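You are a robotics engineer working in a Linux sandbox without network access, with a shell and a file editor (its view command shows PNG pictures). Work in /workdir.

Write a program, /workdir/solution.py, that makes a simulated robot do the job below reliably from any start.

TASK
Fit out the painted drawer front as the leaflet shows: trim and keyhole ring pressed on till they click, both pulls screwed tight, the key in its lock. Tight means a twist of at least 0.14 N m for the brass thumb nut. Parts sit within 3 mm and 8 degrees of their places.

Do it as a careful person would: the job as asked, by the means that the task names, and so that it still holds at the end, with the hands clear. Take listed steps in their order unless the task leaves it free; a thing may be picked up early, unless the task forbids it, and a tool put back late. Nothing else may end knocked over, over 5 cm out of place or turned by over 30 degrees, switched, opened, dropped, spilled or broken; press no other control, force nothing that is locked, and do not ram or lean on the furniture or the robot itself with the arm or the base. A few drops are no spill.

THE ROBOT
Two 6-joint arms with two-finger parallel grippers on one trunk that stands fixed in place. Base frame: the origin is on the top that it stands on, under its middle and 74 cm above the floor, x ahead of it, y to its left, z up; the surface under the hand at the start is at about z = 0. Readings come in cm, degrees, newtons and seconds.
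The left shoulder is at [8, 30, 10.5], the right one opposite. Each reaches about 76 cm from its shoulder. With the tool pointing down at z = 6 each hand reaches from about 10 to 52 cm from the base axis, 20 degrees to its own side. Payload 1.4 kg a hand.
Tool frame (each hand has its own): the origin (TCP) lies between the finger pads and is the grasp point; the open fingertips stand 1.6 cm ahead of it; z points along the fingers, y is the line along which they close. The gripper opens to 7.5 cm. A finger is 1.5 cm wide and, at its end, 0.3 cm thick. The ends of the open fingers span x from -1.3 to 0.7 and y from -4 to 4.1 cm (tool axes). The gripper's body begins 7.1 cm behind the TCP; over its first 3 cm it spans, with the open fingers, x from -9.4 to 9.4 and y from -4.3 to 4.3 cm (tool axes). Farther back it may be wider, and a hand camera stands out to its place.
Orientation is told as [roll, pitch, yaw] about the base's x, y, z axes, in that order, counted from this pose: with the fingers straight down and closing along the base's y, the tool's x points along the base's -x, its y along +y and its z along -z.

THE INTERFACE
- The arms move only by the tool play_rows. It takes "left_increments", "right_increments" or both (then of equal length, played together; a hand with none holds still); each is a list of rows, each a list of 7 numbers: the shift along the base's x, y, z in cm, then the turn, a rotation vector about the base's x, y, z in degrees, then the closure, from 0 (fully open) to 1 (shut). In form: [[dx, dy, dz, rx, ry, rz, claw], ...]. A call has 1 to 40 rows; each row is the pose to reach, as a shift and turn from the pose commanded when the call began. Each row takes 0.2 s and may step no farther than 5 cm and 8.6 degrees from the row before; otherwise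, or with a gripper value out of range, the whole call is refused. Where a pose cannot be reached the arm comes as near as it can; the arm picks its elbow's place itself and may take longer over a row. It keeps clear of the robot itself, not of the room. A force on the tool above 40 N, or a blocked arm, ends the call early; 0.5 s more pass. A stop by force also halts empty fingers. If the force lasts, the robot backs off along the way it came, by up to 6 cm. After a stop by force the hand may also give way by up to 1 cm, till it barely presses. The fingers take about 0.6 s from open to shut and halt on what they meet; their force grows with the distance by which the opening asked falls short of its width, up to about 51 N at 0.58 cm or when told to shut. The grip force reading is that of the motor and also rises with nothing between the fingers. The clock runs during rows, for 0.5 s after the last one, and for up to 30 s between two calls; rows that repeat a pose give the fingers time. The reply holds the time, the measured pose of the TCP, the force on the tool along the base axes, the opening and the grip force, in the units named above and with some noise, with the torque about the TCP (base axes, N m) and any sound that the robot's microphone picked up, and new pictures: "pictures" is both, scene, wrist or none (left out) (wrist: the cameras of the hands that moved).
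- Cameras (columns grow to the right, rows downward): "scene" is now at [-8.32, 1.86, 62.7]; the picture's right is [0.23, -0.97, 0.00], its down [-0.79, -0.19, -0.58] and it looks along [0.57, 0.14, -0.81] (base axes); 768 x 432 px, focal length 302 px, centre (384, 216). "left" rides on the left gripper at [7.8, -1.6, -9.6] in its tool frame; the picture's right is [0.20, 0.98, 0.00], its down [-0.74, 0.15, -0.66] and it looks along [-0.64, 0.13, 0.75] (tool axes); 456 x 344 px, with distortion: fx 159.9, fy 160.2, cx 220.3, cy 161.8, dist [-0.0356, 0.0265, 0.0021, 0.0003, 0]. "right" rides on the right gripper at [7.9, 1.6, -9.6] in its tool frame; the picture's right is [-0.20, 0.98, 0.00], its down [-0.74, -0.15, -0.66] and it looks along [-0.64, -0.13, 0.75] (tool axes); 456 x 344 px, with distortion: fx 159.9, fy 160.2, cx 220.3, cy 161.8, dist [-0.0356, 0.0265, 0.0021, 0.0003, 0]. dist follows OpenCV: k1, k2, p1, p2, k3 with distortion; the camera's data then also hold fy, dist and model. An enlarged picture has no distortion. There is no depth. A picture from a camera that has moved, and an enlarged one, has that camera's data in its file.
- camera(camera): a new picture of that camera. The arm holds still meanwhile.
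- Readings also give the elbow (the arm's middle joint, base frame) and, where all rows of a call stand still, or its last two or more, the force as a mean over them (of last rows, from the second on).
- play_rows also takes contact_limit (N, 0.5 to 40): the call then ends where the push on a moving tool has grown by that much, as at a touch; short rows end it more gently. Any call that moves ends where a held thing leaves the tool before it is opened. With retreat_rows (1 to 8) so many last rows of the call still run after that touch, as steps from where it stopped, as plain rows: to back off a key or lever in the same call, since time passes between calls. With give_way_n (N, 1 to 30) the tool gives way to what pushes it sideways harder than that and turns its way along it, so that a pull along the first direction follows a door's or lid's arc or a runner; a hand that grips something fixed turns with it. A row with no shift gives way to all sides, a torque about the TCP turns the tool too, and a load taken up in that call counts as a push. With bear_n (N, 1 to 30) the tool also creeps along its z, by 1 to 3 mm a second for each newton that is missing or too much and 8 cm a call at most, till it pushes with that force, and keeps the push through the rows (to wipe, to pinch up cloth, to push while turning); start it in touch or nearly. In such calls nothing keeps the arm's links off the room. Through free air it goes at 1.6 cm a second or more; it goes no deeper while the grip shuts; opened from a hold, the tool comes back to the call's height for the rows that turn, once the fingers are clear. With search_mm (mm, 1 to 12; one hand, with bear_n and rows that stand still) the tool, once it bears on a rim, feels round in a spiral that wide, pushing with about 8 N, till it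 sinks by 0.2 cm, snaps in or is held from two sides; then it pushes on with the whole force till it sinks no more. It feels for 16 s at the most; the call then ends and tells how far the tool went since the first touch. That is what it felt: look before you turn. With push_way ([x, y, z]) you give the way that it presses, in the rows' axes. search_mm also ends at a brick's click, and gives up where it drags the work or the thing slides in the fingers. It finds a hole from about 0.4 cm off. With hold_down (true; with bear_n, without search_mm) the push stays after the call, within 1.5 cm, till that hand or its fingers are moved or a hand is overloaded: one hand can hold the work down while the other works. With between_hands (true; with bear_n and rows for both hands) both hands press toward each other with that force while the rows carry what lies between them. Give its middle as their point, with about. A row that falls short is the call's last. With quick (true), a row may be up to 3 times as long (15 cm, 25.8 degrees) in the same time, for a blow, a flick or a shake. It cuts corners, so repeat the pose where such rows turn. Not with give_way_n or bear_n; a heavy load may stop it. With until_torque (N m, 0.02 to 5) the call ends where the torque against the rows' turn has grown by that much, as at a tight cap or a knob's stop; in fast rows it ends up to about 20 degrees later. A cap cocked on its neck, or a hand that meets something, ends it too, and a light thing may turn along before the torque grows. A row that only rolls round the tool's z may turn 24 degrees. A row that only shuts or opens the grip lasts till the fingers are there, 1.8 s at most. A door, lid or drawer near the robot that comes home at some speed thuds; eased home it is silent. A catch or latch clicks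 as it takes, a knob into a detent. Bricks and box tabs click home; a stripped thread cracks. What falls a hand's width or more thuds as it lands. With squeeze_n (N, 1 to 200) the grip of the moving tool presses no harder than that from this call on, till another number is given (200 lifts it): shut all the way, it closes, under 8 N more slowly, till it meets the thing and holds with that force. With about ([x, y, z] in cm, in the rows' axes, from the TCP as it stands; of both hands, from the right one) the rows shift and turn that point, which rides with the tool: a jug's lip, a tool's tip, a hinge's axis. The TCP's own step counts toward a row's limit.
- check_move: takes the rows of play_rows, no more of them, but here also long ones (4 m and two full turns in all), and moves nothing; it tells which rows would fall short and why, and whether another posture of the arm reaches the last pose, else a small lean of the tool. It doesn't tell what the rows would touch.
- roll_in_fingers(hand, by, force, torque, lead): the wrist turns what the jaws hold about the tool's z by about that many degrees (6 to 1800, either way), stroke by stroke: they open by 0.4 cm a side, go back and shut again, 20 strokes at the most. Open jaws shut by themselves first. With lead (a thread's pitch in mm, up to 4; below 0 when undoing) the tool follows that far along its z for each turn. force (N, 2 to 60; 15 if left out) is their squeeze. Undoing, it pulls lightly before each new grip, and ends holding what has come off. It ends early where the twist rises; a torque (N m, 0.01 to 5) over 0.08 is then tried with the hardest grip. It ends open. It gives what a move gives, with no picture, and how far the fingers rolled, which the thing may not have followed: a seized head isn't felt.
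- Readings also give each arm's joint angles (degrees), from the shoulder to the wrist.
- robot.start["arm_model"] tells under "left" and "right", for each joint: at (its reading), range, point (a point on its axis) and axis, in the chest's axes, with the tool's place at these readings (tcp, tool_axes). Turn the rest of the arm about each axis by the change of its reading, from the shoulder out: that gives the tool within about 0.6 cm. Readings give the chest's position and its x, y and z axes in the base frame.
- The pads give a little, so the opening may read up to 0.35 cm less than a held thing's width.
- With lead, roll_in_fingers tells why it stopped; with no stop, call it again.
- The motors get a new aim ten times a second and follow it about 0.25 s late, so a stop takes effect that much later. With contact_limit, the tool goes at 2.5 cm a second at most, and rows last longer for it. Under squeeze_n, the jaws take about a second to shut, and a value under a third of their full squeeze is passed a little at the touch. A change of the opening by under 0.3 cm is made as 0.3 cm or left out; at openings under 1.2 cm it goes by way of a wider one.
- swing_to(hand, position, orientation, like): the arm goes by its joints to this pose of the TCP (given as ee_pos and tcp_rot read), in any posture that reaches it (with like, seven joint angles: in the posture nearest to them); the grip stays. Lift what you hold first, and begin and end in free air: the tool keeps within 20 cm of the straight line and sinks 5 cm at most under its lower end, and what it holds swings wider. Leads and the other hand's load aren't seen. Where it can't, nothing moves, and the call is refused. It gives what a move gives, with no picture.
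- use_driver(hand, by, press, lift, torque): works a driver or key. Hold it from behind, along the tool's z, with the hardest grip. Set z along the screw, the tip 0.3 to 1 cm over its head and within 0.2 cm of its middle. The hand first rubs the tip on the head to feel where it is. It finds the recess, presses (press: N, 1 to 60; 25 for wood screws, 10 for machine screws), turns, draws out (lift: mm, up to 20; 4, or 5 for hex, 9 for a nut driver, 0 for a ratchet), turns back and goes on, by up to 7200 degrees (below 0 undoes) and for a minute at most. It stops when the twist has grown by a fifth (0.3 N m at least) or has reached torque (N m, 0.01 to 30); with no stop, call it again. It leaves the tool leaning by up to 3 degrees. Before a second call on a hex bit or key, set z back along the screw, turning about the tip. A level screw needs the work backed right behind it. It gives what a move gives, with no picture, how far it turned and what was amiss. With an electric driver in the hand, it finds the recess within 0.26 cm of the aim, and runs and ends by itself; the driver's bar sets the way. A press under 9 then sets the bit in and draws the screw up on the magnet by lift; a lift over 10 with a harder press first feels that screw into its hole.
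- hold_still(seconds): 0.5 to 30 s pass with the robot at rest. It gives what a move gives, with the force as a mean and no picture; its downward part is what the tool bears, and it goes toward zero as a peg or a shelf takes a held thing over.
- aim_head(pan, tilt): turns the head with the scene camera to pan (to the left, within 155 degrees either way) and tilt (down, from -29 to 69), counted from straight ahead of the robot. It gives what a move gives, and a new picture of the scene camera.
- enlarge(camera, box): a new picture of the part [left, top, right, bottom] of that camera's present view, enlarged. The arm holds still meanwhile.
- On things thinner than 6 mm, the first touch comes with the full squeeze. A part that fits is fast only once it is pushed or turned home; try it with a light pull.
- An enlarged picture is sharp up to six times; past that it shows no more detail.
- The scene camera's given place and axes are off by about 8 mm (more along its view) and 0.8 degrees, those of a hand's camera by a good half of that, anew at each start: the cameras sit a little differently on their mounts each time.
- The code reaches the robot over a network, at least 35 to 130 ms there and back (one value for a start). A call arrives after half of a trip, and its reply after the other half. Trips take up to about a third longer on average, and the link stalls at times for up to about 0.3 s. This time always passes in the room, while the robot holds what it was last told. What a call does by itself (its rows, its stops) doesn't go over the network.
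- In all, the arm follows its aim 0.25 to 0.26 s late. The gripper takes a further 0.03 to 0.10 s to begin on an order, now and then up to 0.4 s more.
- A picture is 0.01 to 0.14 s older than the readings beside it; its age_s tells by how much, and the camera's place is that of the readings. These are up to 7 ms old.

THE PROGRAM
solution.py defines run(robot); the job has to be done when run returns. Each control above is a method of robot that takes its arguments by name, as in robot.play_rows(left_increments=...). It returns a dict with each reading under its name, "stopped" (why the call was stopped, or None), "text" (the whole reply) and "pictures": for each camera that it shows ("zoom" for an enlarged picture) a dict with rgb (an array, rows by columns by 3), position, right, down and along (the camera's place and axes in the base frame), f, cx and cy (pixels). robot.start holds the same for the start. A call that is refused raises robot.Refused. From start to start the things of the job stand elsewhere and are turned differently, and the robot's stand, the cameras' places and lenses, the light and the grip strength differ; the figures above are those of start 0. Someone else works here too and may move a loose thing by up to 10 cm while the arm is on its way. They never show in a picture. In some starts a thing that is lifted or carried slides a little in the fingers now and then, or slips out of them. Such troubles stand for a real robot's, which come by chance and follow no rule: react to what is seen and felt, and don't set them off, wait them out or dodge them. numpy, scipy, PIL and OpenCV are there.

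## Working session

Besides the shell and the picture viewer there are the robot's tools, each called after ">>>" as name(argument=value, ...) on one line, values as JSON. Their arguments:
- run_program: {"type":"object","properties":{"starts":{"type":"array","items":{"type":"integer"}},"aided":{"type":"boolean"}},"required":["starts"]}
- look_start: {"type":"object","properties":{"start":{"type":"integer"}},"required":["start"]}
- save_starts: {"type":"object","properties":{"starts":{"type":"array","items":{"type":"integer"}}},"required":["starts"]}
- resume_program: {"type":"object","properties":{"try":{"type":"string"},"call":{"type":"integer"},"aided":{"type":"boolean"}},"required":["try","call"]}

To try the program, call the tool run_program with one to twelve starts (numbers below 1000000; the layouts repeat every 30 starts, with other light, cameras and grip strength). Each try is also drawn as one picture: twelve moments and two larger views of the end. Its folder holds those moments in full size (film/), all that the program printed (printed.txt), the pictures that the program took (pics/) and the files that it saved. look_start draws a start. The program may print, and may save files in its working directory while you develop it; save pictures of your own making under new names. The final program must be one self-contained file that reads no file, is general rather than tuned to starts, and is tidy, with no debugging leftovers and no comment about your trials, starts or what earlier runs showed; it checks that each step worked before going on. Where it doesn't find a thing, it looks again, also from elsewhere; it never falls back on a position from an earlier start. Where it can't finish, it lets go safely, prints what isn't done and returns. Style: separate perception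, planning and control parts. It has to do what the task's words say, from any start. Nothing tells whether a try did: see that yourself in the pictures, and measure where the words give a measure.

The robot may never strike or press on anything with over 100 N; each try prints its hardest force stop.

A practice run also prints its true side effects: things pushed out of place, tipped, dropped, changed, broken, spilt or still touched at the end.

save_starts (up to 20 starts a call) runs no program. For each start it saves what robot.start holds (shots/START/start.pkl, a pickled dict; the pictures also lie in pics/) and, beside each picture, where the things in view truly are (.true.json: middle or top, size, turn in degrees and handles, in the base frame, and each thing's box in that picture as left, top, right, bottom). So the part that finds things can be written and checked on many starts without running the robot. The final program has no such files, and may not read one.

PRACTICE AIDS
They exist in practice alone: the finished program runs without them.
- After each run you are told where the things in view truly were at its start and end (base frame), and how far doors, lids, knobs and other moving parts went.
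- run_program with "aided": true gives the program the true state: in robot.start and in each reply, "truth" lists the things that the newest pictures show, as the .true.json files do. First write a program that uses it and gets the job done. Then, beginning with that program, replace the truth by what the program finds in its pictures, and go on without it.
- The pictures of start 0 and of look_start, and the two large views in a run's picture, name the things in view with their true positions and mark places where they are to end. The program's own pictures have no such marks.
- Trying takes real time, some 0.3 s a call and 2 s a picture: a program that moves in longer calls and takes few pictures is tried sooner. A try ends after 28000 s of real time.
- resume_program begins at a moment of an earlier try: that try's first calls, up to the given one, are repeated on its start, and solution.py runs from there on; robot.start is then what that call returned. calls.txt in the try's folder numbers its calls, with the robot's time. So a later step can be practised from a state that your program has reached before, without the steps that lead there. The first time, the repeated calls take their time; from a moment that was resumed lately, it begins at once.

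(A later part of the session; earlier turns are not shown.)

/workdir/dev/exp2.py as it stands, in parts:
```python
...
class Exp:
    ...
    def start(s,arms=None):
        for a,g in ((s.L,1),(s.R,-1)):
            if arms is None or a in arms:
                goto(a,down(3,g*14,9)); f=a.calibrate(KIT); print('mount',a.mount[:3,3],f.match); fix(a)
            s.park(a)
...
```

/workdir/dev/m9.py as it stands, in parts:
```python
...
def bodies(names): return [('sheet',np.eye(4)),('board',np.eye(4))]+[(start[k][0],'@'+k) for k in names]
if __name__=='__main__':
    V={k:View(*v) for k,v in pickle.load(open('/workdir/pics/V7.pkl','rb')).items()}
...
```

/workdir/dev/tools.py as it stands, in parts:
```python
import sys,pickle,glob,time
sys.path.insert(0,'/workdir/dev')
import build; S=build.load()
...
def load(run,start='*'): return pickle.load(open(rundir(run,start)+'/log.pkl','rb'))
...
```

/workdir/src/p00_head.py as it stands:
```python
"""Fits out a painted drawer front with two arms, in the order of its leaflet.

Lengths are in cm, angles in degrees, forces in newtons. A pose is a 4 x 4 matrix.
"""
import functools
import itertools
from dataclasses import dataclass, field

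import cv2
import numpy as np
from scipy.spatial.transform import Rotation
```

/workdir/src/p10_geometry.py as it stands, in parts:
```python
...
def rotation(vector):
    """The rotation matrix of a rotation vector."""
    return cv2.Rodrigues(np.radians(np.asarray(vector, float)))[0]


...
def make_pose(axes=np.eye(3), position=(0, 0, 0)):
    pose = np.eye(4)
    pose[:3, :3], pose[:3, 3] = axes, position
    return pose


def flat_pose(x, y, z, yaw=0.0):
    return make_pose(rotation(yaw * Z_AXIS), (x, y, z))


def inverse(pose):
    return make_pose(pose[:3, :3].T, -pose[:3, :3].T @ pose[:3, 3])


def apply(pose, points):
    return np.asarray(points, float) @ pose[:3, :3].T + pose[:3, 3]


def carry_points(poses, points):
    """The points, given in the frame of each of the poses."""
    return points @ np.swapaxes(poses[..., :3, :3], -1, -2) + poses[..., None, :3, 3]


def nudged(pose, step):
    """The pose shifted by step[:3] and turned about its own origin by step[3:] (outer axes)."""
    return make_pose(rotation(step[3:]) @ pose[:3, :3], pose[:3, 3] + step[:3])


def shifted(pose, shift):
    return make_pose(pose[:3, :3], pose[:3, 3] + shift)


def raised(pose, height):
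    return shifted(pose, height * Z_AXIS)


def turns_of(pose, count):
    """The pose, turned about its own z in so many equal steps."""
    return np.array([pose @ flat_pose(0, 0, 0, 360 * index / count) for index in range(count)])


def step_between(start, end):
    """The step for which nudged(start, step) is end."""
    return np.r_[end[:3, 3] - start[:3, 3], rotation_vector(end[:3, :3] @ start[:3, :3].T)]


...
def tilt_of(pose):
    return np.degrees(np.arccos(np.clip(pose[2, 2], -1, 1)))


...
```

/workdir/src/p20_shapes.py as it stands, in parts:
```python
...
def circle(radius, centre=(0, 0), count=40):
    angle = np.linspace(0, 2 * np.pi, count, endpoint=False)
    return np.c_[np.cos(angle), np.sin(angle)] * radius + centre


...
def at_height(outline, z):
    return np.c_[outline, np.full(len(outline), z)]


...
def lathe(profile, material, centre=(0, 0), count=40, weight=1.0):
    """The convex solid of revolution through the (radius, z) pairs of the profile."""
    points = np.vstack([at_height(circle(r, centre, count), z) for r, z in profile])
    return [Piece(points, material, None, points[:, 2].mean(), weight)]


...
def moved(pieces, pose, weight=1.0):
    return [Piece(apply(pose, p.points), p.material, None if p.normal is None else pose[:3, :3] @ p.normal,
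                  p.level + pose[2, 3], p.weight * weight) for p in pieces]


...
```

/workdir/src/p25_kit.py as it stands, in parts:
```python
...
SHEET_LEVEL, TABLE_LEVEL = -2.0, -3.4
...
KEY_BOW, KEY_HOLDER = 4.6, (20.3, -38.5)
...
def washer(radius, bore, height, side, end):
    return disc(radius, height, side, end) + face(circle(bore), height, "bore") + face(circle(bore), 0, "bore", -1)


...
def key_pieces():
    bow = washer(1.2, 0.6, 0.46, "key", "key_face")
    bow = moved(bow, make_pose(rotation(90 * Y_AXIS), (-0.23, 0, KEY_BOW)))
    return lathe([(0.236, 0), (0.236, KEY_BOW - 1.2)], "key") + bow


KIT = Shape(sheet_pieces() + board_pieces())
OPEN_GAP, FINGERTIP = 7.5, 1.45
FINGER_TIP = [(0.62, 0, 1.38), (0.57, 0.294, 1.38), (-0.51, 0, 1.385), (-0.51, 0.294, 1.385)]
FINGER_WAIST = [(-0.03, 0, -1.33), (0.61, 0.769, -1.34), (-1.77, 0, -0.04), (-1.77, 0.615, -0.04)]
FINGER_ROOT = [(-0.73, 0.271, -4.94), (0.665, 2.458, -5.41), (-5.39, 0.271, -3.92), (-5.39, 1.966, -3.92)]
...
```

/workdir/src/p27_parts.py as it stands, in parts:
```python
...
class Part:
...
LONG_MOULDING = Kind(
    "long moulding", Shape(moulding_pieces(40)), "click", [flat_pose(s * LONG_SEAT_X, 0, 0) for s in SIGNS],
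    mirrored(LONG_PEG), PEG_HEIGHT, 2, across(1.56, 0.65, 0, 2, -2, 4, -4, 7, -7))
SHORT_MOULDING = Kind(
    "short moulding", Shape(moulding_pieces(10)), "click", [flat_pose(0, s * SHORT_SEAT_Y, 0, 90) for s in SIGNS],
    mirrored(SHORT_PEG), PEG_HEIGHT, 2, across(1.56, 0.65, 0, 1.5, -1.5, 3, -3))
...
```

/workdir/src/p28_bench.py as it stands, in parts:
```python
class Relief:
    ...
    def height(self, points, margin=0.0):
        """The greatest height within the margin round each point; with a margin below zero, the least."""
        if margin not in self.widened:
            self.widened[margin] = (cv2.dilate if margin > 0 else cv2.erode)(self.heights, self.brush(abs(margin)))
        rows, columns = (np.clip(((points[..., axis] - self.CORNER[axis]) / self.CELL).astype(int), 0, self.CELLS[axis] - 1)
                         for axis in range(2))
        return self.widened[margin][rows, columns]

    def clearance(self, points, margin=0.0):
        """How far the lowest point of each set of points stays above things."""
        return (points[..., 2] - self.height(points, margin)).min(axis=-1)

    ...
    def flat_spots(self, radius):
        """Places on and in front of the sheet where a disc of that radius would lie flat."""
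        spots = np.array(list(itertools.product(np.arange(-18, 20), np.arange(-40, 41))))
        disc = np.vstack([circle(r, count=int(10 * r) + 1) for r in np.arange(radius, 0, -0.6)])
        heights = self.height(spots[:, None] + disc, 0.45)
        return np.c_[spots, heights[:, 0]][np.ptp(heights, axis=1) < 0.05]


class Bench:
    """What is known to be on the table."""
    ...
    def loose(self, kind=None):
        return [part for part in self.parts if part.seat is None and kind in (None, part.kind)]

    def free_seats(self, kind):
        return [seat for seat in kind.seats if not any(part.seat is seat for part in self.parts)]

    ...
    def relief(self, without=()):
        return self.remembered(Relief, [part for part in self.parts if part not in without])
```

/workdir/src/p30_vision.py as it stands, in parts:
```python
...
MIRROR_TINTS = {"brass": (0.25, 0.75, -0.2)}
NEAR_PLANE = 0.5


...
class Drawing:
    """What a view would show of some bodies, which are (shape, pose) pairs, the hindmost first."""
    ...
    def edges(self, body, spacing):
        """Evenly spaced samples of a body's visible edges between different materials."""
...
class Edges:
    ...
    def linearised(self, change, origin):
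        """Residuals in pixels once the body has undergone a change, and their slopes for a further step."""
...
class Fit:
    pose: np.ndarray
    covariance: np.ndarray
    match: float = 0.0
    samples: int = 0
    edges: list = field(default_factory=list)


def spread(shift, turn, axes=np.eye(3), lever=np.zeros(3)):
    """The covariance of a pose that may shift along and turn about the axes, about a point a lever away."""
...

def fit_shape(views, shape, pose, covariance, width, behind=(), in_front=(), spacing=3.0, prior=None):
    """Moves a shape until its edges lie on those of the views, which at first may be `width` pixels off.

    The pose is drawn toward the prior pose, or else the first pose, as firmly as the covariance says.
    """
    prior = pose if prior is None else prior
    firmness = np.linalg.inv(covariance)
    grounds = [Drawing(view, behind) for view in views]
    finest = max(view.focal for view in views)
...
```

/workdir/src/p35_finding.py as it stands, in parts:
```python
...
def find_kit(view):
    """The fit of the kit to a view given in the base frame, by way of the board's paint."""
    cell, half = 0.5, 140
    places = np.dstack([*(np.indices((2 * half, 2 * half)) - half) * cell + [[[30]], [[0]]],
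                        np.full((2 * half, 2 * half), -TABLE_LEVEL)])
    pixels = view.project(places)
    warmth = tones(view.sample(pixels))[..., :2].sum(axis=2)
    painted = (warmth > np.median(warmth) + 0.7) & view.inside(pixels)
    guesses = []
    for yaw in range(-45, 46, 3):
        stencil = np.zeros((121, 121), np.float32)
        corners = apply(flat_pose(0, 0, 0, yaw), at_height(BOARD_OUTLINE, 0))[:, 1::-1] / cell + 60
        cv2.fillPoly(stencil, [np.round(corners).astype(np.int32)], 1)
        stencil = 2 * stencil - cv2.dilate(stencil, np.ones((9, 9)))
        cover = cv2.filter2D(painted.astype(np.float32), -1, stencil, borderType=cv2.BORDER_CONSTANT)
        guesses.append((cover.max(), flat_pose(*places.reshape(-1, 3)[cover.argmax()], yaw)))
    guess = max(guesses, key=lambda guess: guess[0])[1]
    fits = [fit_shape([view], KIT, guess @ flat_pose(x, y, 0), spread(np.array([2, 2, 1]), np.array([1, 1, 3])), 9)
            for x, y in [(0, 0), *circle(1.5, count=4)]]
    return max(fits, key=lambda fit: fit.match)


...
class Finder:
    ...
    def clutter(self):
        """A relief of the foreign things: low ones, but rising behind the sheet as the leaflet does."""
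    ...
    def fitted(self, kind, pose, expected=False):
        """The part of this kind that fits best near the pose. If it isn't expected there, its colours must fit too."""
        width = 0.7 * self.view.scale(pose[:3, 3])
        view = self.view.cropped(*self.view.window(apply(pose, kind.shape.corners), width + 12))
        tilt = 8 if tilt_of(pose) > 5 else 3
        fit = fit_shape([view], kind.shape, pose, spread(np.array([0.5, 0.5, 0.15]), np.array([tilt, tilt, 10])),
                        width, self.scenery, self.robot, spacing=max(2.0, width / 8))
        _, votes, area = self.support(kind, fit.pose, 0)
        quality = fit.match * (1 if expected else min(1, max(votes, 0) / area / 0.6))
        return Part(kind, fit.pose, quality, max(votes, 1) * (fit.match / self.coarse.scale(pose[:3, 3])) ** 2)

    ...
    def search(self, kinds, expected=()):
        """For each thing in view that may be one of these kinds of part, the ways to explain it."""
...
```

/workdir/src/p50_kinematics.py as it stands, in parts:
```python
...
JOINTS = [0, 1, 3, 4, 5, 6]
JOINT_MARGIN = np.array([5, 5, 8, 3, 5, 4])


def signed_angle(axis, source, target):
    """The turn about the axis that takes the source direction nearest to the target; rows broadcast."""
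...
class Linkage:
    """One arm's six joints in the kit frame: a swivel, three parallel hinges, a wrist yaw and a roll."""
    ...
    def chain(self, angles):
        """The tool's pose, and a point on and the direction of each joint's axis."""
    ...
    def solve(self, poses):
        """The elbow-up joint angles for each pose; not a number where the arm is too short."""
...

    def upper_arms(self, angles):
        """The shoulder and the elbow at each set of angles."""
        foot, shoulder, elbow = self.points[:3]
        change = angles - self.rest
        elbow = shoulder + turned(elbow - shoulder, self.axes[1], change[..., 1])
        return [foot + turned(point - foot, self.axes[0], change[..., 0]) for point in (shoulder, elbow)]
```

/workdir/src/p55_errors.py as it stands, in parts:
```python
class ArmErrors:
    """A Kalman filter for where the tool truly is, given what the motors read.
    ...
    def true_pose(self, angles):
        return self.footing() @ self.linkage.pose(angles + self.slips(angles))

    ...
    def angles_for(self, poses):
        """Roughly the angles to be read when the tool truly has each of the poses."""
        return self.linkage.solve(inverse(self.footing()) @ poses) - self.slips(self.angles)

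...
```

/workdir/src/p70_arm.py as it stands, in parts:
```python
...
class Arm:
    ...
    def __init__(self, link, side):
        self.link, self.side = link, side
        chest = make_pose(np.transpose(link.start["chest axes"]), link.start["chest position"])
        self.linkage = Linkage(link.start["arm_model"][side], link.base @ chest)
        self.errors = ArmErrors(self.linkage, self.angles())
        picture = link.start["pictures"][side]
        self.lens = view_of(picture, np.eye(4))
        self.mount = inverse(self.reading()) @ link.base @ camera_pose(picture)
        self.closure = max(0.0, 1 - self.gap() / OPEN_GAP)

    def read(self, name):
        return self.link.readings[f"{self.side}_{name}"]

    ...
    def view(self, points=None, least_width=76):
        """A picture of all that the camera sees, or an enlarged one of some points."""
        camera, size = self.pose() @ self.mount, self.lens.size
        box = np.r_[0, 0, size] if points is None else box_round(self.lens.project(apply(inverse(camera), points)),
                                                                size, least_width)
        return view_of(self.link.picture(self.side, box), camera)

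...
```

```bash
cd /workdir && python3 - <<'E'
p='/workdir/src/p25_kit.py'; s=open(p).read()
s=s.replace('''    bow = washer(1.2, 0.6, 0.46, "key", "key_face")
    bow = moved(bow, make_pose(rotation(90 * Y_AXIS), (-0.23, 0, KEY_BOW)))
    return lathe([(0.236, 0), (0.236, KEY_BOW - 1.2)], "key") + bow''','''    bow = moved(washer(1.185, 0.55, 0.48, "key", "key_face"), make_pose(rotation(90 * Y_AXIS), (-0.24, 0, KEY_BOW)))
    return lathe([(0.12, 0), (0.228, 0.15), (0.228, KEY_BOW - 1.18)], "key") + bow''')
open(p,'w').write(s)
p='/workdir/src/p30_vision.py'; s=open(p).read()
a=s.index("def fit_shape(")
s=s[:a]+'''def fit_shape(views, shape, prior, covariance, width, behind=(), in_front=(), enough=0.0, tries=8):
    """Moves a shape until its edges lie on those of the views, which at first may be `width` pixels off.

    It is drawn toward the prior pose as firmly as the covariance says. Until the match is good enough,
    it is tried again from other poses round about.
    """
    grounds = [Drawing(view, behind) for view in views]
    steps = np.random.default_rng(0).multivariate_normal(np.zeros(6), covariance, tries - 1)
    fits = []
    for step in (np.zeros(6), *steps):
        fits.append(settle(grounds, shape, nudged(prior, step), prior, covariance, width / (1.5 if fits else 1), in_front))
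        if fits[-1].match >= enough:
            break
    return max(fits, key=lambda fit: fit.match)


def settle(grounds, shape, pose, prior, covariance, width, in_front):
    """One fit from a first pose, with edge searches that narrow step by step."""
    firmness = np.linalg.inv(covariance)
    finest = max(ground.view.focal for ground in grounds)
    for reach in [reach for reach in (40, 28, 20, 14, 9, 6) if reach <= width] + [4, 3, 2]:
        found = [Drawing(ground.view, [(shape, pose), *in_front], ground).edges(0, EDGE_SPACING) for ground in grounds]
        found = [edges.search(max(2.0, reach * edges.view.focal / finest)) for edges in found if edges is not None]
        if not found:
            return Fit(prior, covariance)
        drawn = inverse(pose)
        widths = np.concatenate([np.full(len(e.points), max(2.0, reach * e.view.focal / finest)) for e in found])
        trust = np.concatenate([e.trust() for e in found])
        for narrowing in (0.8, 0.6, 0.45, 0.3, 0.3):
            residuals, slopes = map(np.concatenate, zip(*(e.linearised(pose @ drawn, pose[:3, 3]) for e in found)))
            weights = trust / (1 + (residuals / (narrowing * widths)) ** 2) ** 2 / (0.45 * widths) ** 2
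            normal = slopes.T @ (slopes * weights[:, None]) + firmness
            step = np.linalg.solve(normal, firmness @ step_between(pose, prior) - slopes.T @ (weights * residuals))
            pose = nudged(pose, step)
    counted = np.concatenate([e.weights for e in found])
    match = (np.minimum(2 * trust, counted) / (1 + (residuals / 1.2) ** 4)).sum() / (counted.sum() + 1)
    return Fit(pose, np.linalg.inv(normal), match)
'''
s=s.replace('''    match: float = 0.0
    samples: int = 0
    edges: list = field(default_factory=list)
''','''    match: float = 0.0
''')
s=s.replace("NEAR_PLANE = 0.5\n","NEAR_PLANE, EDGE_SPACING = 0.5, 2.7\n")
open(p,'w').write(s)
p='/workdir/src/p35_finding.py'; s=open(p).read()
s=s.replace('''    fits = [fit_shape([view], KIT, guess @ flat_pose(x, y, 0), spread(np.array([2, 2, 1]), np.array([1, 1, 3])), 9)
            for x, y in [(0, 0), *circle(1.5, count=4)]]
    return max(fits, key=lambda fit: fit.match)
''','''    return fit_shape([view], KIT, guess, spread(np.array([1.5, 1.5, 0.8]), np.array([0.8, 0.8, 2])), 9, enough=0.8, tries=12)
''')
s=s.replace("width, self.scenery, self.robot, spacing=max(2.0, width / 8))","width, self.scenery, self.robot, SURE_QUALITY if expected else 0, 5)")
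open(p,'w').write(s)
p='/workdir/src/p00_head.py'; s=open(p).read()
s=s.replace("from dataclasses import dataclass, field","from dataclasses import dataclass")
open(p,'w').write(s)
E
cat > src/p60_planning.py <<'E'


# ======================================================================================
# Planning: clearance, routes and grasps
# ======================================================================================

def finger_samples():
    """Points on the faces of the finger on the +y side, with the jaws shut."""
    sections = np.array([FINGER_TIP, FINGER_WAIST, FINGER_ROOT])
    sections[0, :, 2] = FINGERTIP
    sections = np.vstack([np.linspace(sections[0], sections[1], 8), np.linspace(sections[1], sections[2], 4)[1:]])
    return np.vstack([np.linspace(section[:2], section[2:], 5).reshape(-1, 3) for section in sections])


def housing_samples():
    """Points on the gripper's carriages, its motors and its camera."""
    def grid(*ranges):
        return np.array(list(itertools.product(*(np.linspace(*r) for r in ranges))))
    motors = np.vstack([at_height(circle(3.2, (-4.4, 0), 8), z) for z in (-11, -15, -19)])
    return np.vstack([grid((-8, 0.7, 5), (-5.5, 5.5, 7), (-7, -7, 1)), grid((2, 9.4, 5), (-3, 3, 4), (-11, -8.2, 2)), motors])


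FINGER_SAMPLES, HOUSING_SAMPLES = finger_samples(), housing_samples()
PAD = np.array([-0.05, 0, FINGERTIP - 0.4])
TAKING_PLAY, LEAVING_PLAY = 1.4, 0.8


def both_fingers(gap):
    finger = FINGER_SAMPLES + [0, gap / 2, 0]
    return np.vstack([finger, finger * [1, -1, 1]])


def tool_axes(yaw, lean=0.0):
    """The fingers turned about z from straight down, and leaning about the line along which they close."""
    return rotation(yaw * Z_AXIS) @ rotation(lean * Y_AXIS) @ FINGERS_DOWN


def distance_to_segment(points, start, end):
    run = end - start
    share = np.clip(((points - start) * run).sum(axis=-1) / (run * run).sum(axis=-1), 0, 1)
    return np.linalg.norm(points - start - share[..., None] * run, axis=-1)


def shortfall(room, wanted, scale):
    return np.clip((wanted - room) / scale, 0, 1)


class Workspace:
    """Where one arm can hold its gripper, given the rest of the robot and the things on the table.

    The rest of the robot is a list of limbs (start, end, radius).
    """
    HOVER = 3.0

    def __init__(self, errors, others, relief, clutter):
        self.errors, self.linkage, self.others = errors, errors.linkage, others
        self.relief, self.clutter = relief, clutter

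    def room_to_robot(self, poses, angles):
        points = carry_points(poses, np.vstack([HOUSING_SAMPLES[::2], both_fingers(4)[::40]]))
        shoulders, elbows = (joint[..., None, :] for joint in self.linkage.upper_arms(angles))
        limbs = [(shoulders, elbows, LIMB_RADIUS), self.linkage.limbs(self.linkage.rest)[0], *self.others]
        return np.min([distance_to_segment(points, start, end).min(axis=-1) - radius for start, end, radius in limbs], axis=0)

    def costs(self, poses, gap):
        """How ill each pose suits the tool with that opening; infinite where it can't be taken."""
        costs = np.full(len(poses), np.inf)
        upright = np.flatnonzero((np.abs(poses[:, 2, 1]) < 0.26) & (poses[:, 2, 2] < -0.55))
        angles = self.errors.angles_for(poses[upright])
        above = self.errors.angles_for(make_pose(position=self.HOVER * Z_AXIS) @ poses[upright])
        slack = np.minimum(self.linkage.slack(angles), self.linkage.slack(above) + 2)
        reachable = np.flatnonzero(slack > 0)
        for some in np.array_split(reachable, len(reachable) // 500 + 1):
            costs[upright[some]] = self.prices(poses[upright[some]], angles[some], gap) + shortfall(slack[some], 6, 6)
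        return costs

    def prices(self, poses, angles, gap):
        fingers, housing = carry_points(poses, both_fingers(gap)), carry_points(poses, HOUSING_SAMPLES)
        finger_room, housing_room = self.relief.clearance(fingers), self.relief.clearance(housing, 1.05)
        robot_room = self.room_to_robot(poses, angles)
        lean = np.degrees(np.arccos(np.clip(-poses[:, 2, 2], -1, 1)))
        prices = (15 * shortfall(finger_room, 0.1, 0.1) + 30 * shortfall(finger_room, 0, 0.6)
                  + 3 * shortfall(self.relief.clearance(fingers, 0.15), 0.1, 0.1)
                  + shortfall(self.relief.clearance(fingers, 0.45), 0.1, 0.3)
                  + 10 * shortfall(housing_room, 1.2, 0.8) + 10 * shortfall(robot_room, 2.5, 2)
                  + 8 * shortfall(self.clutter.clearance(housing, 1.05), 1.5, 3)
                  + (lean / 20) ** 2 + 20 * np.abs(poses[:, 2, 1]) + 0.3 * (angles[:, 5] / 100) ** 2)
        return np.where((housing_room > 0) & (robot_room > 0), prices, np.inf)

    def vantage(self, places, aim, yaws):
        """The cost and the pose of the best way to have one of the places at the point `aim` of the tool's frame."""
        axes = [tool_axes(yaw, lean) for yaw in yaws for lean in range(-40, 41, 10)]
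        poses = np.array([make_pose(turn, place - turn @ aim) for place in places for turn in axes])
        costs = self.costs(poses, OPEN_GAP) + np.repeat(0.1 * np.arange(len(places)), len(axes))
        return costs.min(), poses[costs.argmin()]

    def stroke(self, tool, centre):
        """The tool's poses, 6 degrees apart, along the longest clockwise turn it can make about an upright axis."""
        poses = np.array([flat_pose(*centre, -turn) @ shifted(tool, -centre) for turn in range(0, 720, 6)])
        angles = self.errors.angles_for(poses)
        free = (self.linkage.slack(angles) > 0) & (self.room_to_robot(poses, angles) > 2)
        return max(np.split(poses, np.flatnonzero(~free)), key=len)[1:]

    def lifted(self, angles, level):
        """The angles with the tool raised to the level, leaning outward as far as its reach demands."""
        pose = self.errors.true_pose(angles)
        if pose[2, 3] >= level:
            return angles
        hinge = self.linkage.chain(angles)[2][1]
        poses = np.array([nudged(pose, np.r_[0, 0, level - pose[2, 3], -lean * hinge]) for lean in range(0, 45, 3)])
        options = self.errors.angles_for(poses)
        slack = self.linkage.slack(options)
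        if slack.max() < -2:
            return angles - [0, 1.2 * (level - pose[2, 3]), 0, 0, 0, 0]
        return options[np.argmax(np.minimum(slack, 0))]

    def route(self, start, goal, load):
        """Sets of angles that lead up, across and down to the goal; the load is points that ride with the tool."""
        options = []
        for level in (-2, 2, 4, 6, 8, 10, 13, 16, 20):
            nodes = [self.lifted(start, level), self.lifted(goal, level)]
            poses = np.array([self.errors.true_pose(angles) for angles in np.linspace(*nodes, 24)])
            points = carry_points(poses, np.vstack([HOUSING_SAMPLES, load]))
            rooms = self.clutter.clearance(points, 1.05)
            wanted = min(1.5, rooms[0], rooms[-1])
            options.append((max(0, 1.5 - self.relief.clearance(points, 1.5).min()) + 0.3 * (wanted - min(wanted, rooms.min())), nodes))
            if options[-1][0] == 0:
                break
        return min(options, key=lambda option: option[0])[1] + [goal]


@dataclass
class Move:
    """One carry: a hand takes a part that lies at the source, with the grasp, and brings it to the goal."""
    side: str
    source: np.ndarray
    grasp: np.ndarray    # the tool's pose in the part's frame
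    width: float
    goal: np.ndarray
    seat: np.ndarray     # None where the goal is only a stop for a new grasp
    cost: float

    def tool(self):
        return self.source @ self.grasp


def grasps_of(kind):
    """The tool's poses in the part's frame, the part's width between the fingers in each, and what each costs."""
    leans = np.arange(-172.5, 181, 7.5) if len(kind.rests) > 1 else np.arange(-45, 46, 7.5)
    grasps = []
    for point, yaws, width, cost in kind.pinches:
        for yaw, lean in itertools.product(yaws, leans):
            axes = tool_axes(yaw, lean)
            pose = make_pose(axes, point - axes @ PAD)
            if abs(lean) <= 45:
                pose = raised(pose, max(0, kind.floor - apply(pose, FINGER_SAMPLES)[:, 2].min()))
            grasps += [(pose, width, cost), (pose @ flat_pose(0, 0, -0.36), width, cost + 5)]
    return map(np.array, zip(*grasps))


class MovePlanner:
    """Plans how a part gets to a seat: in one carry or, where no grasp suits both ends, by way of stops."""
    STOP_COST, DIRECT_ENOUGH = 7.0, 9.0

    def __init__(self, kind, seats, spaces):
        self.kind, self.spaces = kind, spaces
        self.grasps, self.widths, self.grasp_costs = grasps_of(kind)
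        self.seats = [seat for seat in seats for _ in range(kind.symmetry)]
        self.goals = np.vstack([turns_of(seat, kind.symmetry) for seat in seats])
        self.seating = self.table(make_pose(position=kind.drop * Z_AXIS) @ self.goals, LEAVING_PLAY)
        if kind.fixing == "screw":
            self.seating += np.where(self.grasps[:, 2, 2] < -0.999, 0, np.inf)

    def table(self, poses, play):
        """The cost for each arm of holding the part in each of the poses with each grasp."""
        costs = np.empty((len(self.spaces), len(poses), len(self.grasps)))
        for width in np.unique(self.widths):
            some = self.widths == width
            tools = (poses[:, None] @ self.grasps[some]).reshape(-1, 4, 4)
            for table, space in zip(costs, self.spaces.values()):
                table[:, some] = space.costs(tools, width + play).reshape(len(poses), -1)
        return costs

    def taking(self, pose):
        return self.table(turns_of(pose, self.kind.spins), TAKING_PLAY) + self.grasp_costs

    def spots(self):
        """Free places in easy reach of the one arm, of the other and of both."""
        spaces = list(self.spaces.values())
        spots = spaces[0].relief.flat_spots(min(self.kind.shape.radius, 6) + 1.8)
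        spots = spots[spaces[0].clutter.height(spots, 6.0) == TABLE_LEVEL] if len(spots) else spots
        reaches = np.array([np.linalg.norm(spots[:, :2] - space.linkage.points[0, :2], axis=1) for space in spaces])
        chosen = []
        for misfit in (*np.abs(reaches - 33), *[reaches.max(axis=0) + np.maximum(36 - reaches.min(axis=0), 0)] * 2):
            apart = [spot for spot in spots[np.argsort(misfit)] if all(np.linalg.norm(spot - other) > 7 for other in chosen)]
            chosen += apart[:1]
        return chosen

    def lying(self, spot, yaw, tilt):
        axes, shape = rotation(yaw * Z_AXIS) @ rotation(tilt * Y_AXIS), self.kind.shape
        middle = axes @ (shape.low + shape.high) / 2
        return make_pose(axes, spot - [middle[0], middle[1], (shape.points @ axes[2]).min() - 0.1])

    def ways_to_stop(self):
        """Poses in which the part may come to rest, each with the poses in which to let it go."""
        kind, yaws = self.kind, range(0, 360, 30)
        for spot, tilt in itertools.product(self.spots(), kind.stops):
            if tilt == 0 and kind.spins > 1:
                tilts = np.arange(-kind.rights, kind.rights + 1, 7.5)
                yield self.lying(spot, 0, 0), np.array([self.lying(spot, *turn) for turn in itertools.product(yaws, tilts)])
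            else:
                for pose in (self.lying(spot, yaw, tilt) for yaw in yaws):
                    yield pose, pose[None]

    @functools.cached_property
    def stopping(self):
        """Poses in which to let go on the way, and for each arm and grasp the cost of that and of all that follows."""
        stops = list(self.ways_to_stop())
        if not stops:
            return self.goals[:0], self.seating[:, :0]
        taking = np.array([self.taking(rest).min(axis=1) for rest, _ in stops])
        releases = np.vstack([poses for _, poses in stops])
        stop_of = np.repeat(np.arange(len(stops)), [len(poses) for _, poses in stops])
        leaving = self.table(releases, LEAVING_PLAY) + self.STOP_COST + (np.arccos(releases[:, 2, 2]) % (np.pi / 2))[:, None]
        onward = self.seating.min(axis=1)
        for _ in range(3):
            costs = leaving + (taking + onward).min(axis=(1, 2))[stop_of, None]
            onward = np.minimum(onward, costs.min(axis=1))
        return releases, costs

    def best(self, pose, hands):
        """The first carry of the best way from this pose; `hands` tells by side where the tools are now."""
        sources = turns_of(pose, self.kind.spins)
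        taking = self.taking(pose)
        for costs, side in zip(taking, self.spaces):
            changes = sources[:, None] @ self.grasps - hands[side]
            costs += 0.25 * np.linalg.norm(changes[..., :3, :3], axis=(2, 3)) + 0.02 * np.linalg.norm(changes[..., :3, 3], axis=2)
        changes = self.goals - pose
        swing = np.linalg.norm(changes[:, :3, 1], axis=1) * max(self.kind.shape.radius - 5, 0)
        goals, leaving = self.goals, self.seating + (0.5 * swing + 0.03 * np.linalg.norm(changes[:, :3, 3], axis=1))[:, None]
        if (taking.min(axis=1) + leaving.min(axis=1)).min() > self.DIRECT_ENOUGH:
            goals, leaving = np.vstack([goals, self.stopping[0]]), np.hstack([leaving, self.stopping[1]])
        totals = taking.min(axis=1) + leaving.min(axis=1)
        arm, grasp = np.unravel_index(totals.argmin(), totals.shape)
        goal = leaving[arm, :, grasp].argmin()
        return Move(list(self.spaces)[arm], sources[taking[arm, :, grasp].argmin()], self.grasps[grasp], self.widths[grasp],
                    goals[goal], self.seats[goal] if goal < len(self.seats) else None, totals.min())
E
python3 - <<'E'
p='/workdir/src/p50_kinematics.py'; s=open(p).read()
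s=s.replace("JOINT_MARGIN = np.array([5, 5, 8, 3, 5, 4])\n","JOINT_MARGIN = np.array([5, 5, 8, 3, 5, 4])\nPARKED = np.array([-45.0, -10, 95, 70, 90, 0])\nLIMB_RADIUS = 4.5\n")
s=s.replace('''    def upper_arms(self, angles):''','''    def limbs(self, angles):
        """The arm from its foot to its camera, as a list of (start, end, radius)."""
        tool, points, _ = self.chain(angles)
        nodes = [points[0] - 7 * Z_AXIS, points[0] + 7 * Z_AXIS, *points[2:4], *apply(tool, [(-4.4, 0, -11), (6, 0, -9.5)])]
        return [(start, end, LIMB_RADIUS) for start, end in zip(nodes, nodes[1:])]

    def upper_arms(self, angles):''')
open(p,'w').write(s)
E
cat > dev/plan_test.py <<'E'
import sys; sys.path.insert(0,'/workdir/dev')
from hd import *
NAMES={'long moulding':LONG_MOULDING,'short moulding':SHORT_MOULDING,'corner rosette':ROSETTE,'left carved leaf':LEAVES[0],'right carved leaf':LEAVES[1],'brass back plate':PLATE,'brass bail pull':BAIL,'brass thumb nut':NUT,'drawer key':KEY}
def nominal():
    P=[Part(LONG_MOULDING,flat_pose(x,0,-2)) for x in (14.6,19.4)]
    for s in (1,-1):
        P+=[Part(SHORT_MOULDING,flat_pose(10.8,s*29,-2,90)),Part(ROSETTE,flat_pose(19.3,s*25,-2)),Part(ROSETTE,flat_pose(20.1,s*31.5,-2)),Part(LEAVES[s<0],flat_pose(8.15,s*38.5,-2)),
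            Part(PLATE,flat_pose(-7.2,s*34.5,-1.2)),Part(BAIL,flat_pose(1.05,s*33.5,-1.55)),Part(NUT,flat_pose(15.3,s*33.5,-2)),Part(NUT,flat_pose(15.3,s*39,-2))]
    return P+[Part(RING,flat_pose(20.2,38.45,-2)),Part(KEY,KEY_IN_HOLDER)]
def lay(kind,x,y,z,yaw,tilt):
    ax=rotation(yaw*Z_AXIS)@rotation(tilt*Y_AXIS); return make_pose(ax,(x,y,z-(kind.shape.points@ax[2]).min()))
def spaces_for(kx,ky,bench,without):
    st=pickle.load(open('/workdir/shots/0/start.pkl','rb')); base=make_pose(position=(-kx,-ky,-3.4)); chest=make_pose(position=st['chest position'])
    E={s:ArmErrors(Linkage(st['arm_model'][s],base@chest),PARKED) for s in ('left','right')}
    pole=(apply(base,(0,0,0)),apply(base,(-3,0,60)),3.)
    return {s:Workspace(E[s],[pole]+E[o].linkage.limbs(PARKED),bench.relief(without),bench.clutter) for s,o in (('left','right'),('right','left'))}
def lean(T): return np.degrees(np.arccos(-T[2,2].clip(-1,1)))
def whole(kx,ky,edit=None,only=None):
    b=Bench(); b.parts=nominal()
    if edit: edit(b)
    out=[]
    for kind in LEAFLET_ORDER:
        for part in b.loose(kind):
            if only and kind not in only: part.seat=part.pose=b.free_seats(kind)[0]; continue
            line=f'{kind.name[:6]}'
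            for n in range(5):
                t=time.time(); sp=spaces_for(kx,ky,b,[part]); pl=MovePlanner(kind,b.free_seats(kind),sp); m=pl.best(part.pose,{s:x.linkage.pose(PARKED) for s,x in sp.items()})
                line+=f' {m.side[0]}{m.cost:.0f}({lean(m.tool()):.0f}>{lean(m.goal@m.grasp):.0f})'
                if not np.isfinite(m.cost): line+=' FAIL'; break
                if m.seat is not None: break
                line+=f'@{m.goal[:3,3].round(0).astype(int).tolist()}t{tilt_of(m.goal):.0f} {time.time()-t:.1f}s'
                part.pose=m.goal if tilt_of(m.goal)>80 or kind.spins==1 else flat_pose(*m.goal[:2,3],apply(m.goal,kind.shape.points)[:,2].min()-.1)
            part.seat=part.pose=m.seat if m.seat is not None else b.free_seats(kind)[0]; out.append(line)
    print(kx,ky,' | '.join(out))
if __name__=='__main__':
    for kx,ky in ((29.2,2),(29.2,22),(29.2,-18),(24.2,12),(29.2,12)): whole(kx,ky)
E
cat > src/p70_arm.py.tmp <<'E'
E
rm src/p70_arm.py.tmp; time python3 dev/plan_test.py
```

```text
29.2 2 long m l2(8>8) | long m l5(15>15) | short  l1(0>0) | short  r1(0>0) | rosett l2(0>0) | rosett l5(23>23) | rosett r2(0>0) | rosett r5(23>23) | left l l2(0>0) | right  r2(0>0) | keyhol l2(0>0) | back p l5(23>23) | back p r6(23>23) | bail l3(8>8) | bail r3(8>8) | thumb  l1(0>0) | thumb  l2(0>0) | thumb  r1(0>0) | thumb  r2(0>0) | key r3(8>8)
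29.2 22 long m l2(0>0) | long m l2(0>0) | short  l1(0>0) | short  r2(0>0) | rosett l2(8>8) | rosett l4(8>8) | rosett r4(15>15) | rosett r6(23>23) | left l l2(8>8) | right  l7(30>30) | keyhol l5(23>23) | back p l6(0>0) | back p r6(23>23) | bail l2(0>0) | bail r3(8>8) | thumb  l2(0>0) | thumb  l3(0>0) | thumb  r2(0>0) | thumb  r8(0>0)@[-16, -27, -3]t0 1.3s l2(0>0) | key r10(38>38)
29.2 -18 long m r2(0>0) | long m r3(0>0) | short  l2(0>0) | short  r1(0>0) | rosett l4(0>0) | rosett l5(23>23) | rosett r2(8>8) | rosett r3(8>8) | left l l9(0>0)@[-18, 23, -3]t0 0.5s r3(8>8) | right  r2(0>0) | keyhol l5(23>23) | back p l6(23>23) | back p r5(23>23) | bail l3(8>8) | bail r2(0>0) | thumb  l2(0>0) | thumb  l3(0>0) | thumb  r2(0>0) | thumb  r2(0>0) | key r5(15>15)
24.2 12 long m l2(0>0) | long m l2(0>0) | short  l1(0>0) | short  r2(0>0) | rosett l2(0>0) | rosett l4(0>0) | rosett r3(0>0) | rosett r23(0>0)@[-2, -13, 0]t0 2.6s l18(8>8) | left l l2(0>0) | right  r2(0>0) | keyhol l2(0>0) | back p l5(23>23) | back p r6(8>8) | bail l3(0>0) | bail r3(8>8) | thumb  l1(0>0) | thumb  l2(0>0) | thumb  r2(0>0) | thumb  r2(0>0) | key r4(15>15)
29.2 12 long m l2(0>0) | long m l3(8>8) | short  l1(0>0) | short  r2(0>0) | rosett l2(0>0) | rosett l3(0>0) | rosett r3(8>8) | rosett r5(23>23) | left l l2(0>0) | right  r2(0>0) | keyhol l3(8>8) | back p l5(23>23) | back p r6(23>23) | bail l3(0>0) | bail r3(8>8) | thumb  l1(0>0) | thumb  l2(0>0) | thumb  r2(0>0) | thumb  r2(0>0) | key r4(15>15)
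real	0m13.786s
user	0m13.850s
sys	0m0.132s
```

```bash
cd /workdir && cat > /tmp/c.py <<'E'
import sys; sys.path.insert(0,'/workdir/dev')
from plan_test import *
b=Bench(); b.parts=[Part(k,s,seat=s) for k in (LONG_MOULDING,SHORT_MOULDING) for s in k.seats]
sp=spaces_for(24.2,12,b,[])
def parts(w,T,gap):
    T=T[None]; q=w.errors.angles_for(T); f=carry_points(T,both_fingers(gap)); h=carry_points(T,HOUSING_SAMPLES)
    return np.r_[w.costs(T,gap),w.linkage.slack(q),[w.relief.clearance(f,m)[0] for m in (0,.15,.45)],w.relief.clearance(h,1.05),w.room_to_robot(T,q)].round(1),q[0].round()
for yaw in range(0,360,15):
    T=make_pose(tool_axes(yaw),np.array([-7.1,-22.1,1.7])); print(yaw,*parts(sp['right'],T,4.18),parts(sp['left'],T,4.18)[0][[0,1,6]])
b.parts=nominal(); p=b.loose(PLATE)[0]; sp=spaces_for(29.2,2,b,[p])
for yaw in (90,-90):
    print(*parts(sp['left'],p.pose@make_pose(tool_axes(yaw),(0,0,1.15)),5.2)); print(*parts(sp['left'],raised(PLATE.seats[0],.55)@make_pose(tool_axes(yaw),(0,0,1.15)),4.6))
E
python3 /tmp/c.py
```

```text
0 [49.1 26.7 -1.1 -1.1 -1.1  7.   8. ] [ 52.  -2. 123.  58.  90.  52.] [49.1 14.3  8. ]
15 [49.  26.7 -1.1 -1.1 -1.1  7.3  8.5] [ 54.   0. 122.  58.  90.  39.] [49.2 16.   9.5]
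30 [49.  26.7 -0.8 -0.8 -1.1  7.3  6.9] [ 56.   1. 120.  58.  90.  26.] [49.3 15.5  8.9]
45 [26.1 26.6 -0.1 -0.4 -0.8  7.3  6.3] [ 58.   2. 119.  58.  90.  13.] [ inf -0.   8.4]
60 [49.  26.6 -0.8 -0.8 -1.1  7.   6.8] [ 61.   3. 119.  58.  90.   1.] [  inf -15.9   8.9]
75 [49.  26.6 -1.1 -1.1 -1.1  7.3  6.3] [ 63.   2. 119.  58.  90. -12.] [  inf -32.2   8.4]
90 [49.  26.7 -1.1 -1.1 -1.1  7.3  6.7] [ 65.   2. 120.  58.  90. -25.] [  inf -48.7   8.7]
105 [49.  26.7 -1.1 -1.1 -1.1  7.3  8. ] [ 68.   0. 121.  58.  90. -37.] [  inf -65.5   8. ]
120 [49.1 26.7 -0.8 -0.8 -1.1  7.3  7.7] [ 69.  -1. 123.  58.  90. -51.] [  inf -49.8   7.7]
135 [26.2 26.6 -0.1 -0.4 -0.8  7.3  8.7] [ 71.  -4. 125.  58.  90. -64.] [  inf -33.2   8.7]
150 [49.2 26.3 -0.8 -0.8 -1.1  7.3  9.5] [ 72.  -6. 127.  59.  90. -78.] [  inf -16.9   9.5]
165 [49.3 21.  -1.1 -1.1 -1.1  7.3  8.7] [ 72.  -9. 130.  59.  90. -93.] [ inf -0.9  8.7]
180 [49.4  5.4 -1.1 -1.1 -1.1  7.3  7.7] [  71.  -11.  132.   60.   90. -109.] [49.3 14.5  7.7]
195 [  inf -11.   -1.1  -1.1  -1.1   7.3   7. ] [  70.  -14.  134.   60.   90. -125.] [49.2 16.1  8. ]
210 [  inf -28.3  -0.8  -0.8  -1.1   7.3   6.8] [  68.  -16.  135.   61.   90. -142.] [49.1 14.5  8.6]
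225 [  inf -46.4   0.2   0.2  -0.8   7.3   7.6] [  65.  -17.  136.   61.   90. -160.] [ 1.1 12.8  9.4]
240 [  inf -64.9  -0.8  -0.8  -1.1   7.3   8.5] [  61.  -18.  136.   61.   90. -179.] [49.1 11.1 10.3]
255 [  inf -48.6  -1.1  -1.1  -1.1   7.3   7.8] [ 58. -17. 136.  61.  90. 163.] [49.2  9.8  9.6]
270 [  inf -30.4  -1.1  -1.1  -1.1   7.3   6.8] [ 54. -16. 135.  61.  90. 144.] [49.4  8.9  8.6]
285 [  inf -13.   -1.1  -1.1  -1.1   7.3   6.9] [ 52. -14. 134.  60.  90. 127.] [49.5  8.6  8.8]
300 [49.8  3.5 -0.8 -0.8 -1.1  7.3  8. ] [ 50. -12. 132.  60.  90. 110.] [49.4  8.9  8. ]
315 [26.3 19.2 -0.1 -0.4 -0.8  7.3  7.6] [ 50.  -9. 130.  59.  90.  95.] [26.3  9.7  7.6]
330 [49.2 26.3 -0.8 -0.8 -1.1  7.3  8.1] [ 50.  -6. 128.  59.  90.  80.] [49.  11.   8.1]
345 [49.1 26.5 -1.1 -1.1 -1.1  7.3  7.6] [ 51.  -4. 125.  58.  90.  66.] [49.1 12.6  7.6]
[ 4.1 29.1  0.5 -0.3 -1.   7.4  5.5] [-34. -14. 138.  56.  90.  56.]
[ 1.1  1.8  0.2  0.2  0.2  7.  13.8] [ 22.   2. 120.  58.  90. 112.]
[ 4.3 16.5  0.3 -0.4 -1.   7.4  4.2] [ -7. -22. 143.  59.  90. -97.]
[ 0.1 25.6  0.2  0.2  0.2  7.  15.3] [ 37.  11. 110.  59.  90. -53.]
```

```bash
cd /workdir; ls; ls src dev runs | head -80; wc -l src/*
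```

```text
dev
pics
runs
shots
solution.py
src
start0
dev:
__pycache__
ba.py
ba2.py
base.py
build.py
exp.py
exp2.py
hd.py
m1.py
m2.py
m3.py
m4.py
m5.py
m6.py
m7.py
m8.py
m9.py
mont.py
ortho.py
plan_test.py
stitch.py
t.py
tools.py

runs:
002_start1
003_start0
004_start0
005_start8
006_start12
007_start12
008_start12
009_start12
010_start12
011_start12
012_start12
013_start12
014_start12
015_start12
016_start0
016_start1
016_start2
016_start3
016_start4
016_start5
016_start6
016_start7
017_start12

src:
p00_head.py
p10_geometry.py
p20_shapes.py
p25_kit.py
p27_parts.py
p28_bench.py
p30_vision.py
p35_finding.py
p50_kinematics.py
p55_errors.py
p60_planning.py
p70_arm.py
   12 src/p00_head.py
   89 src/p10_geometry.py
   98 src/p20_shapes.py
  145 src/p25_kit.py
   85 src/p27_parts.py
  105 src/p28_bench.py
  303 src/p30_vision.py
  207 src/p35_finding.py
   90 src/p50_kinematics.py
   74 src/p55_errors.py
  247 src/p60_planning.py
  150 src/p70_arm.py
 1605 total
```

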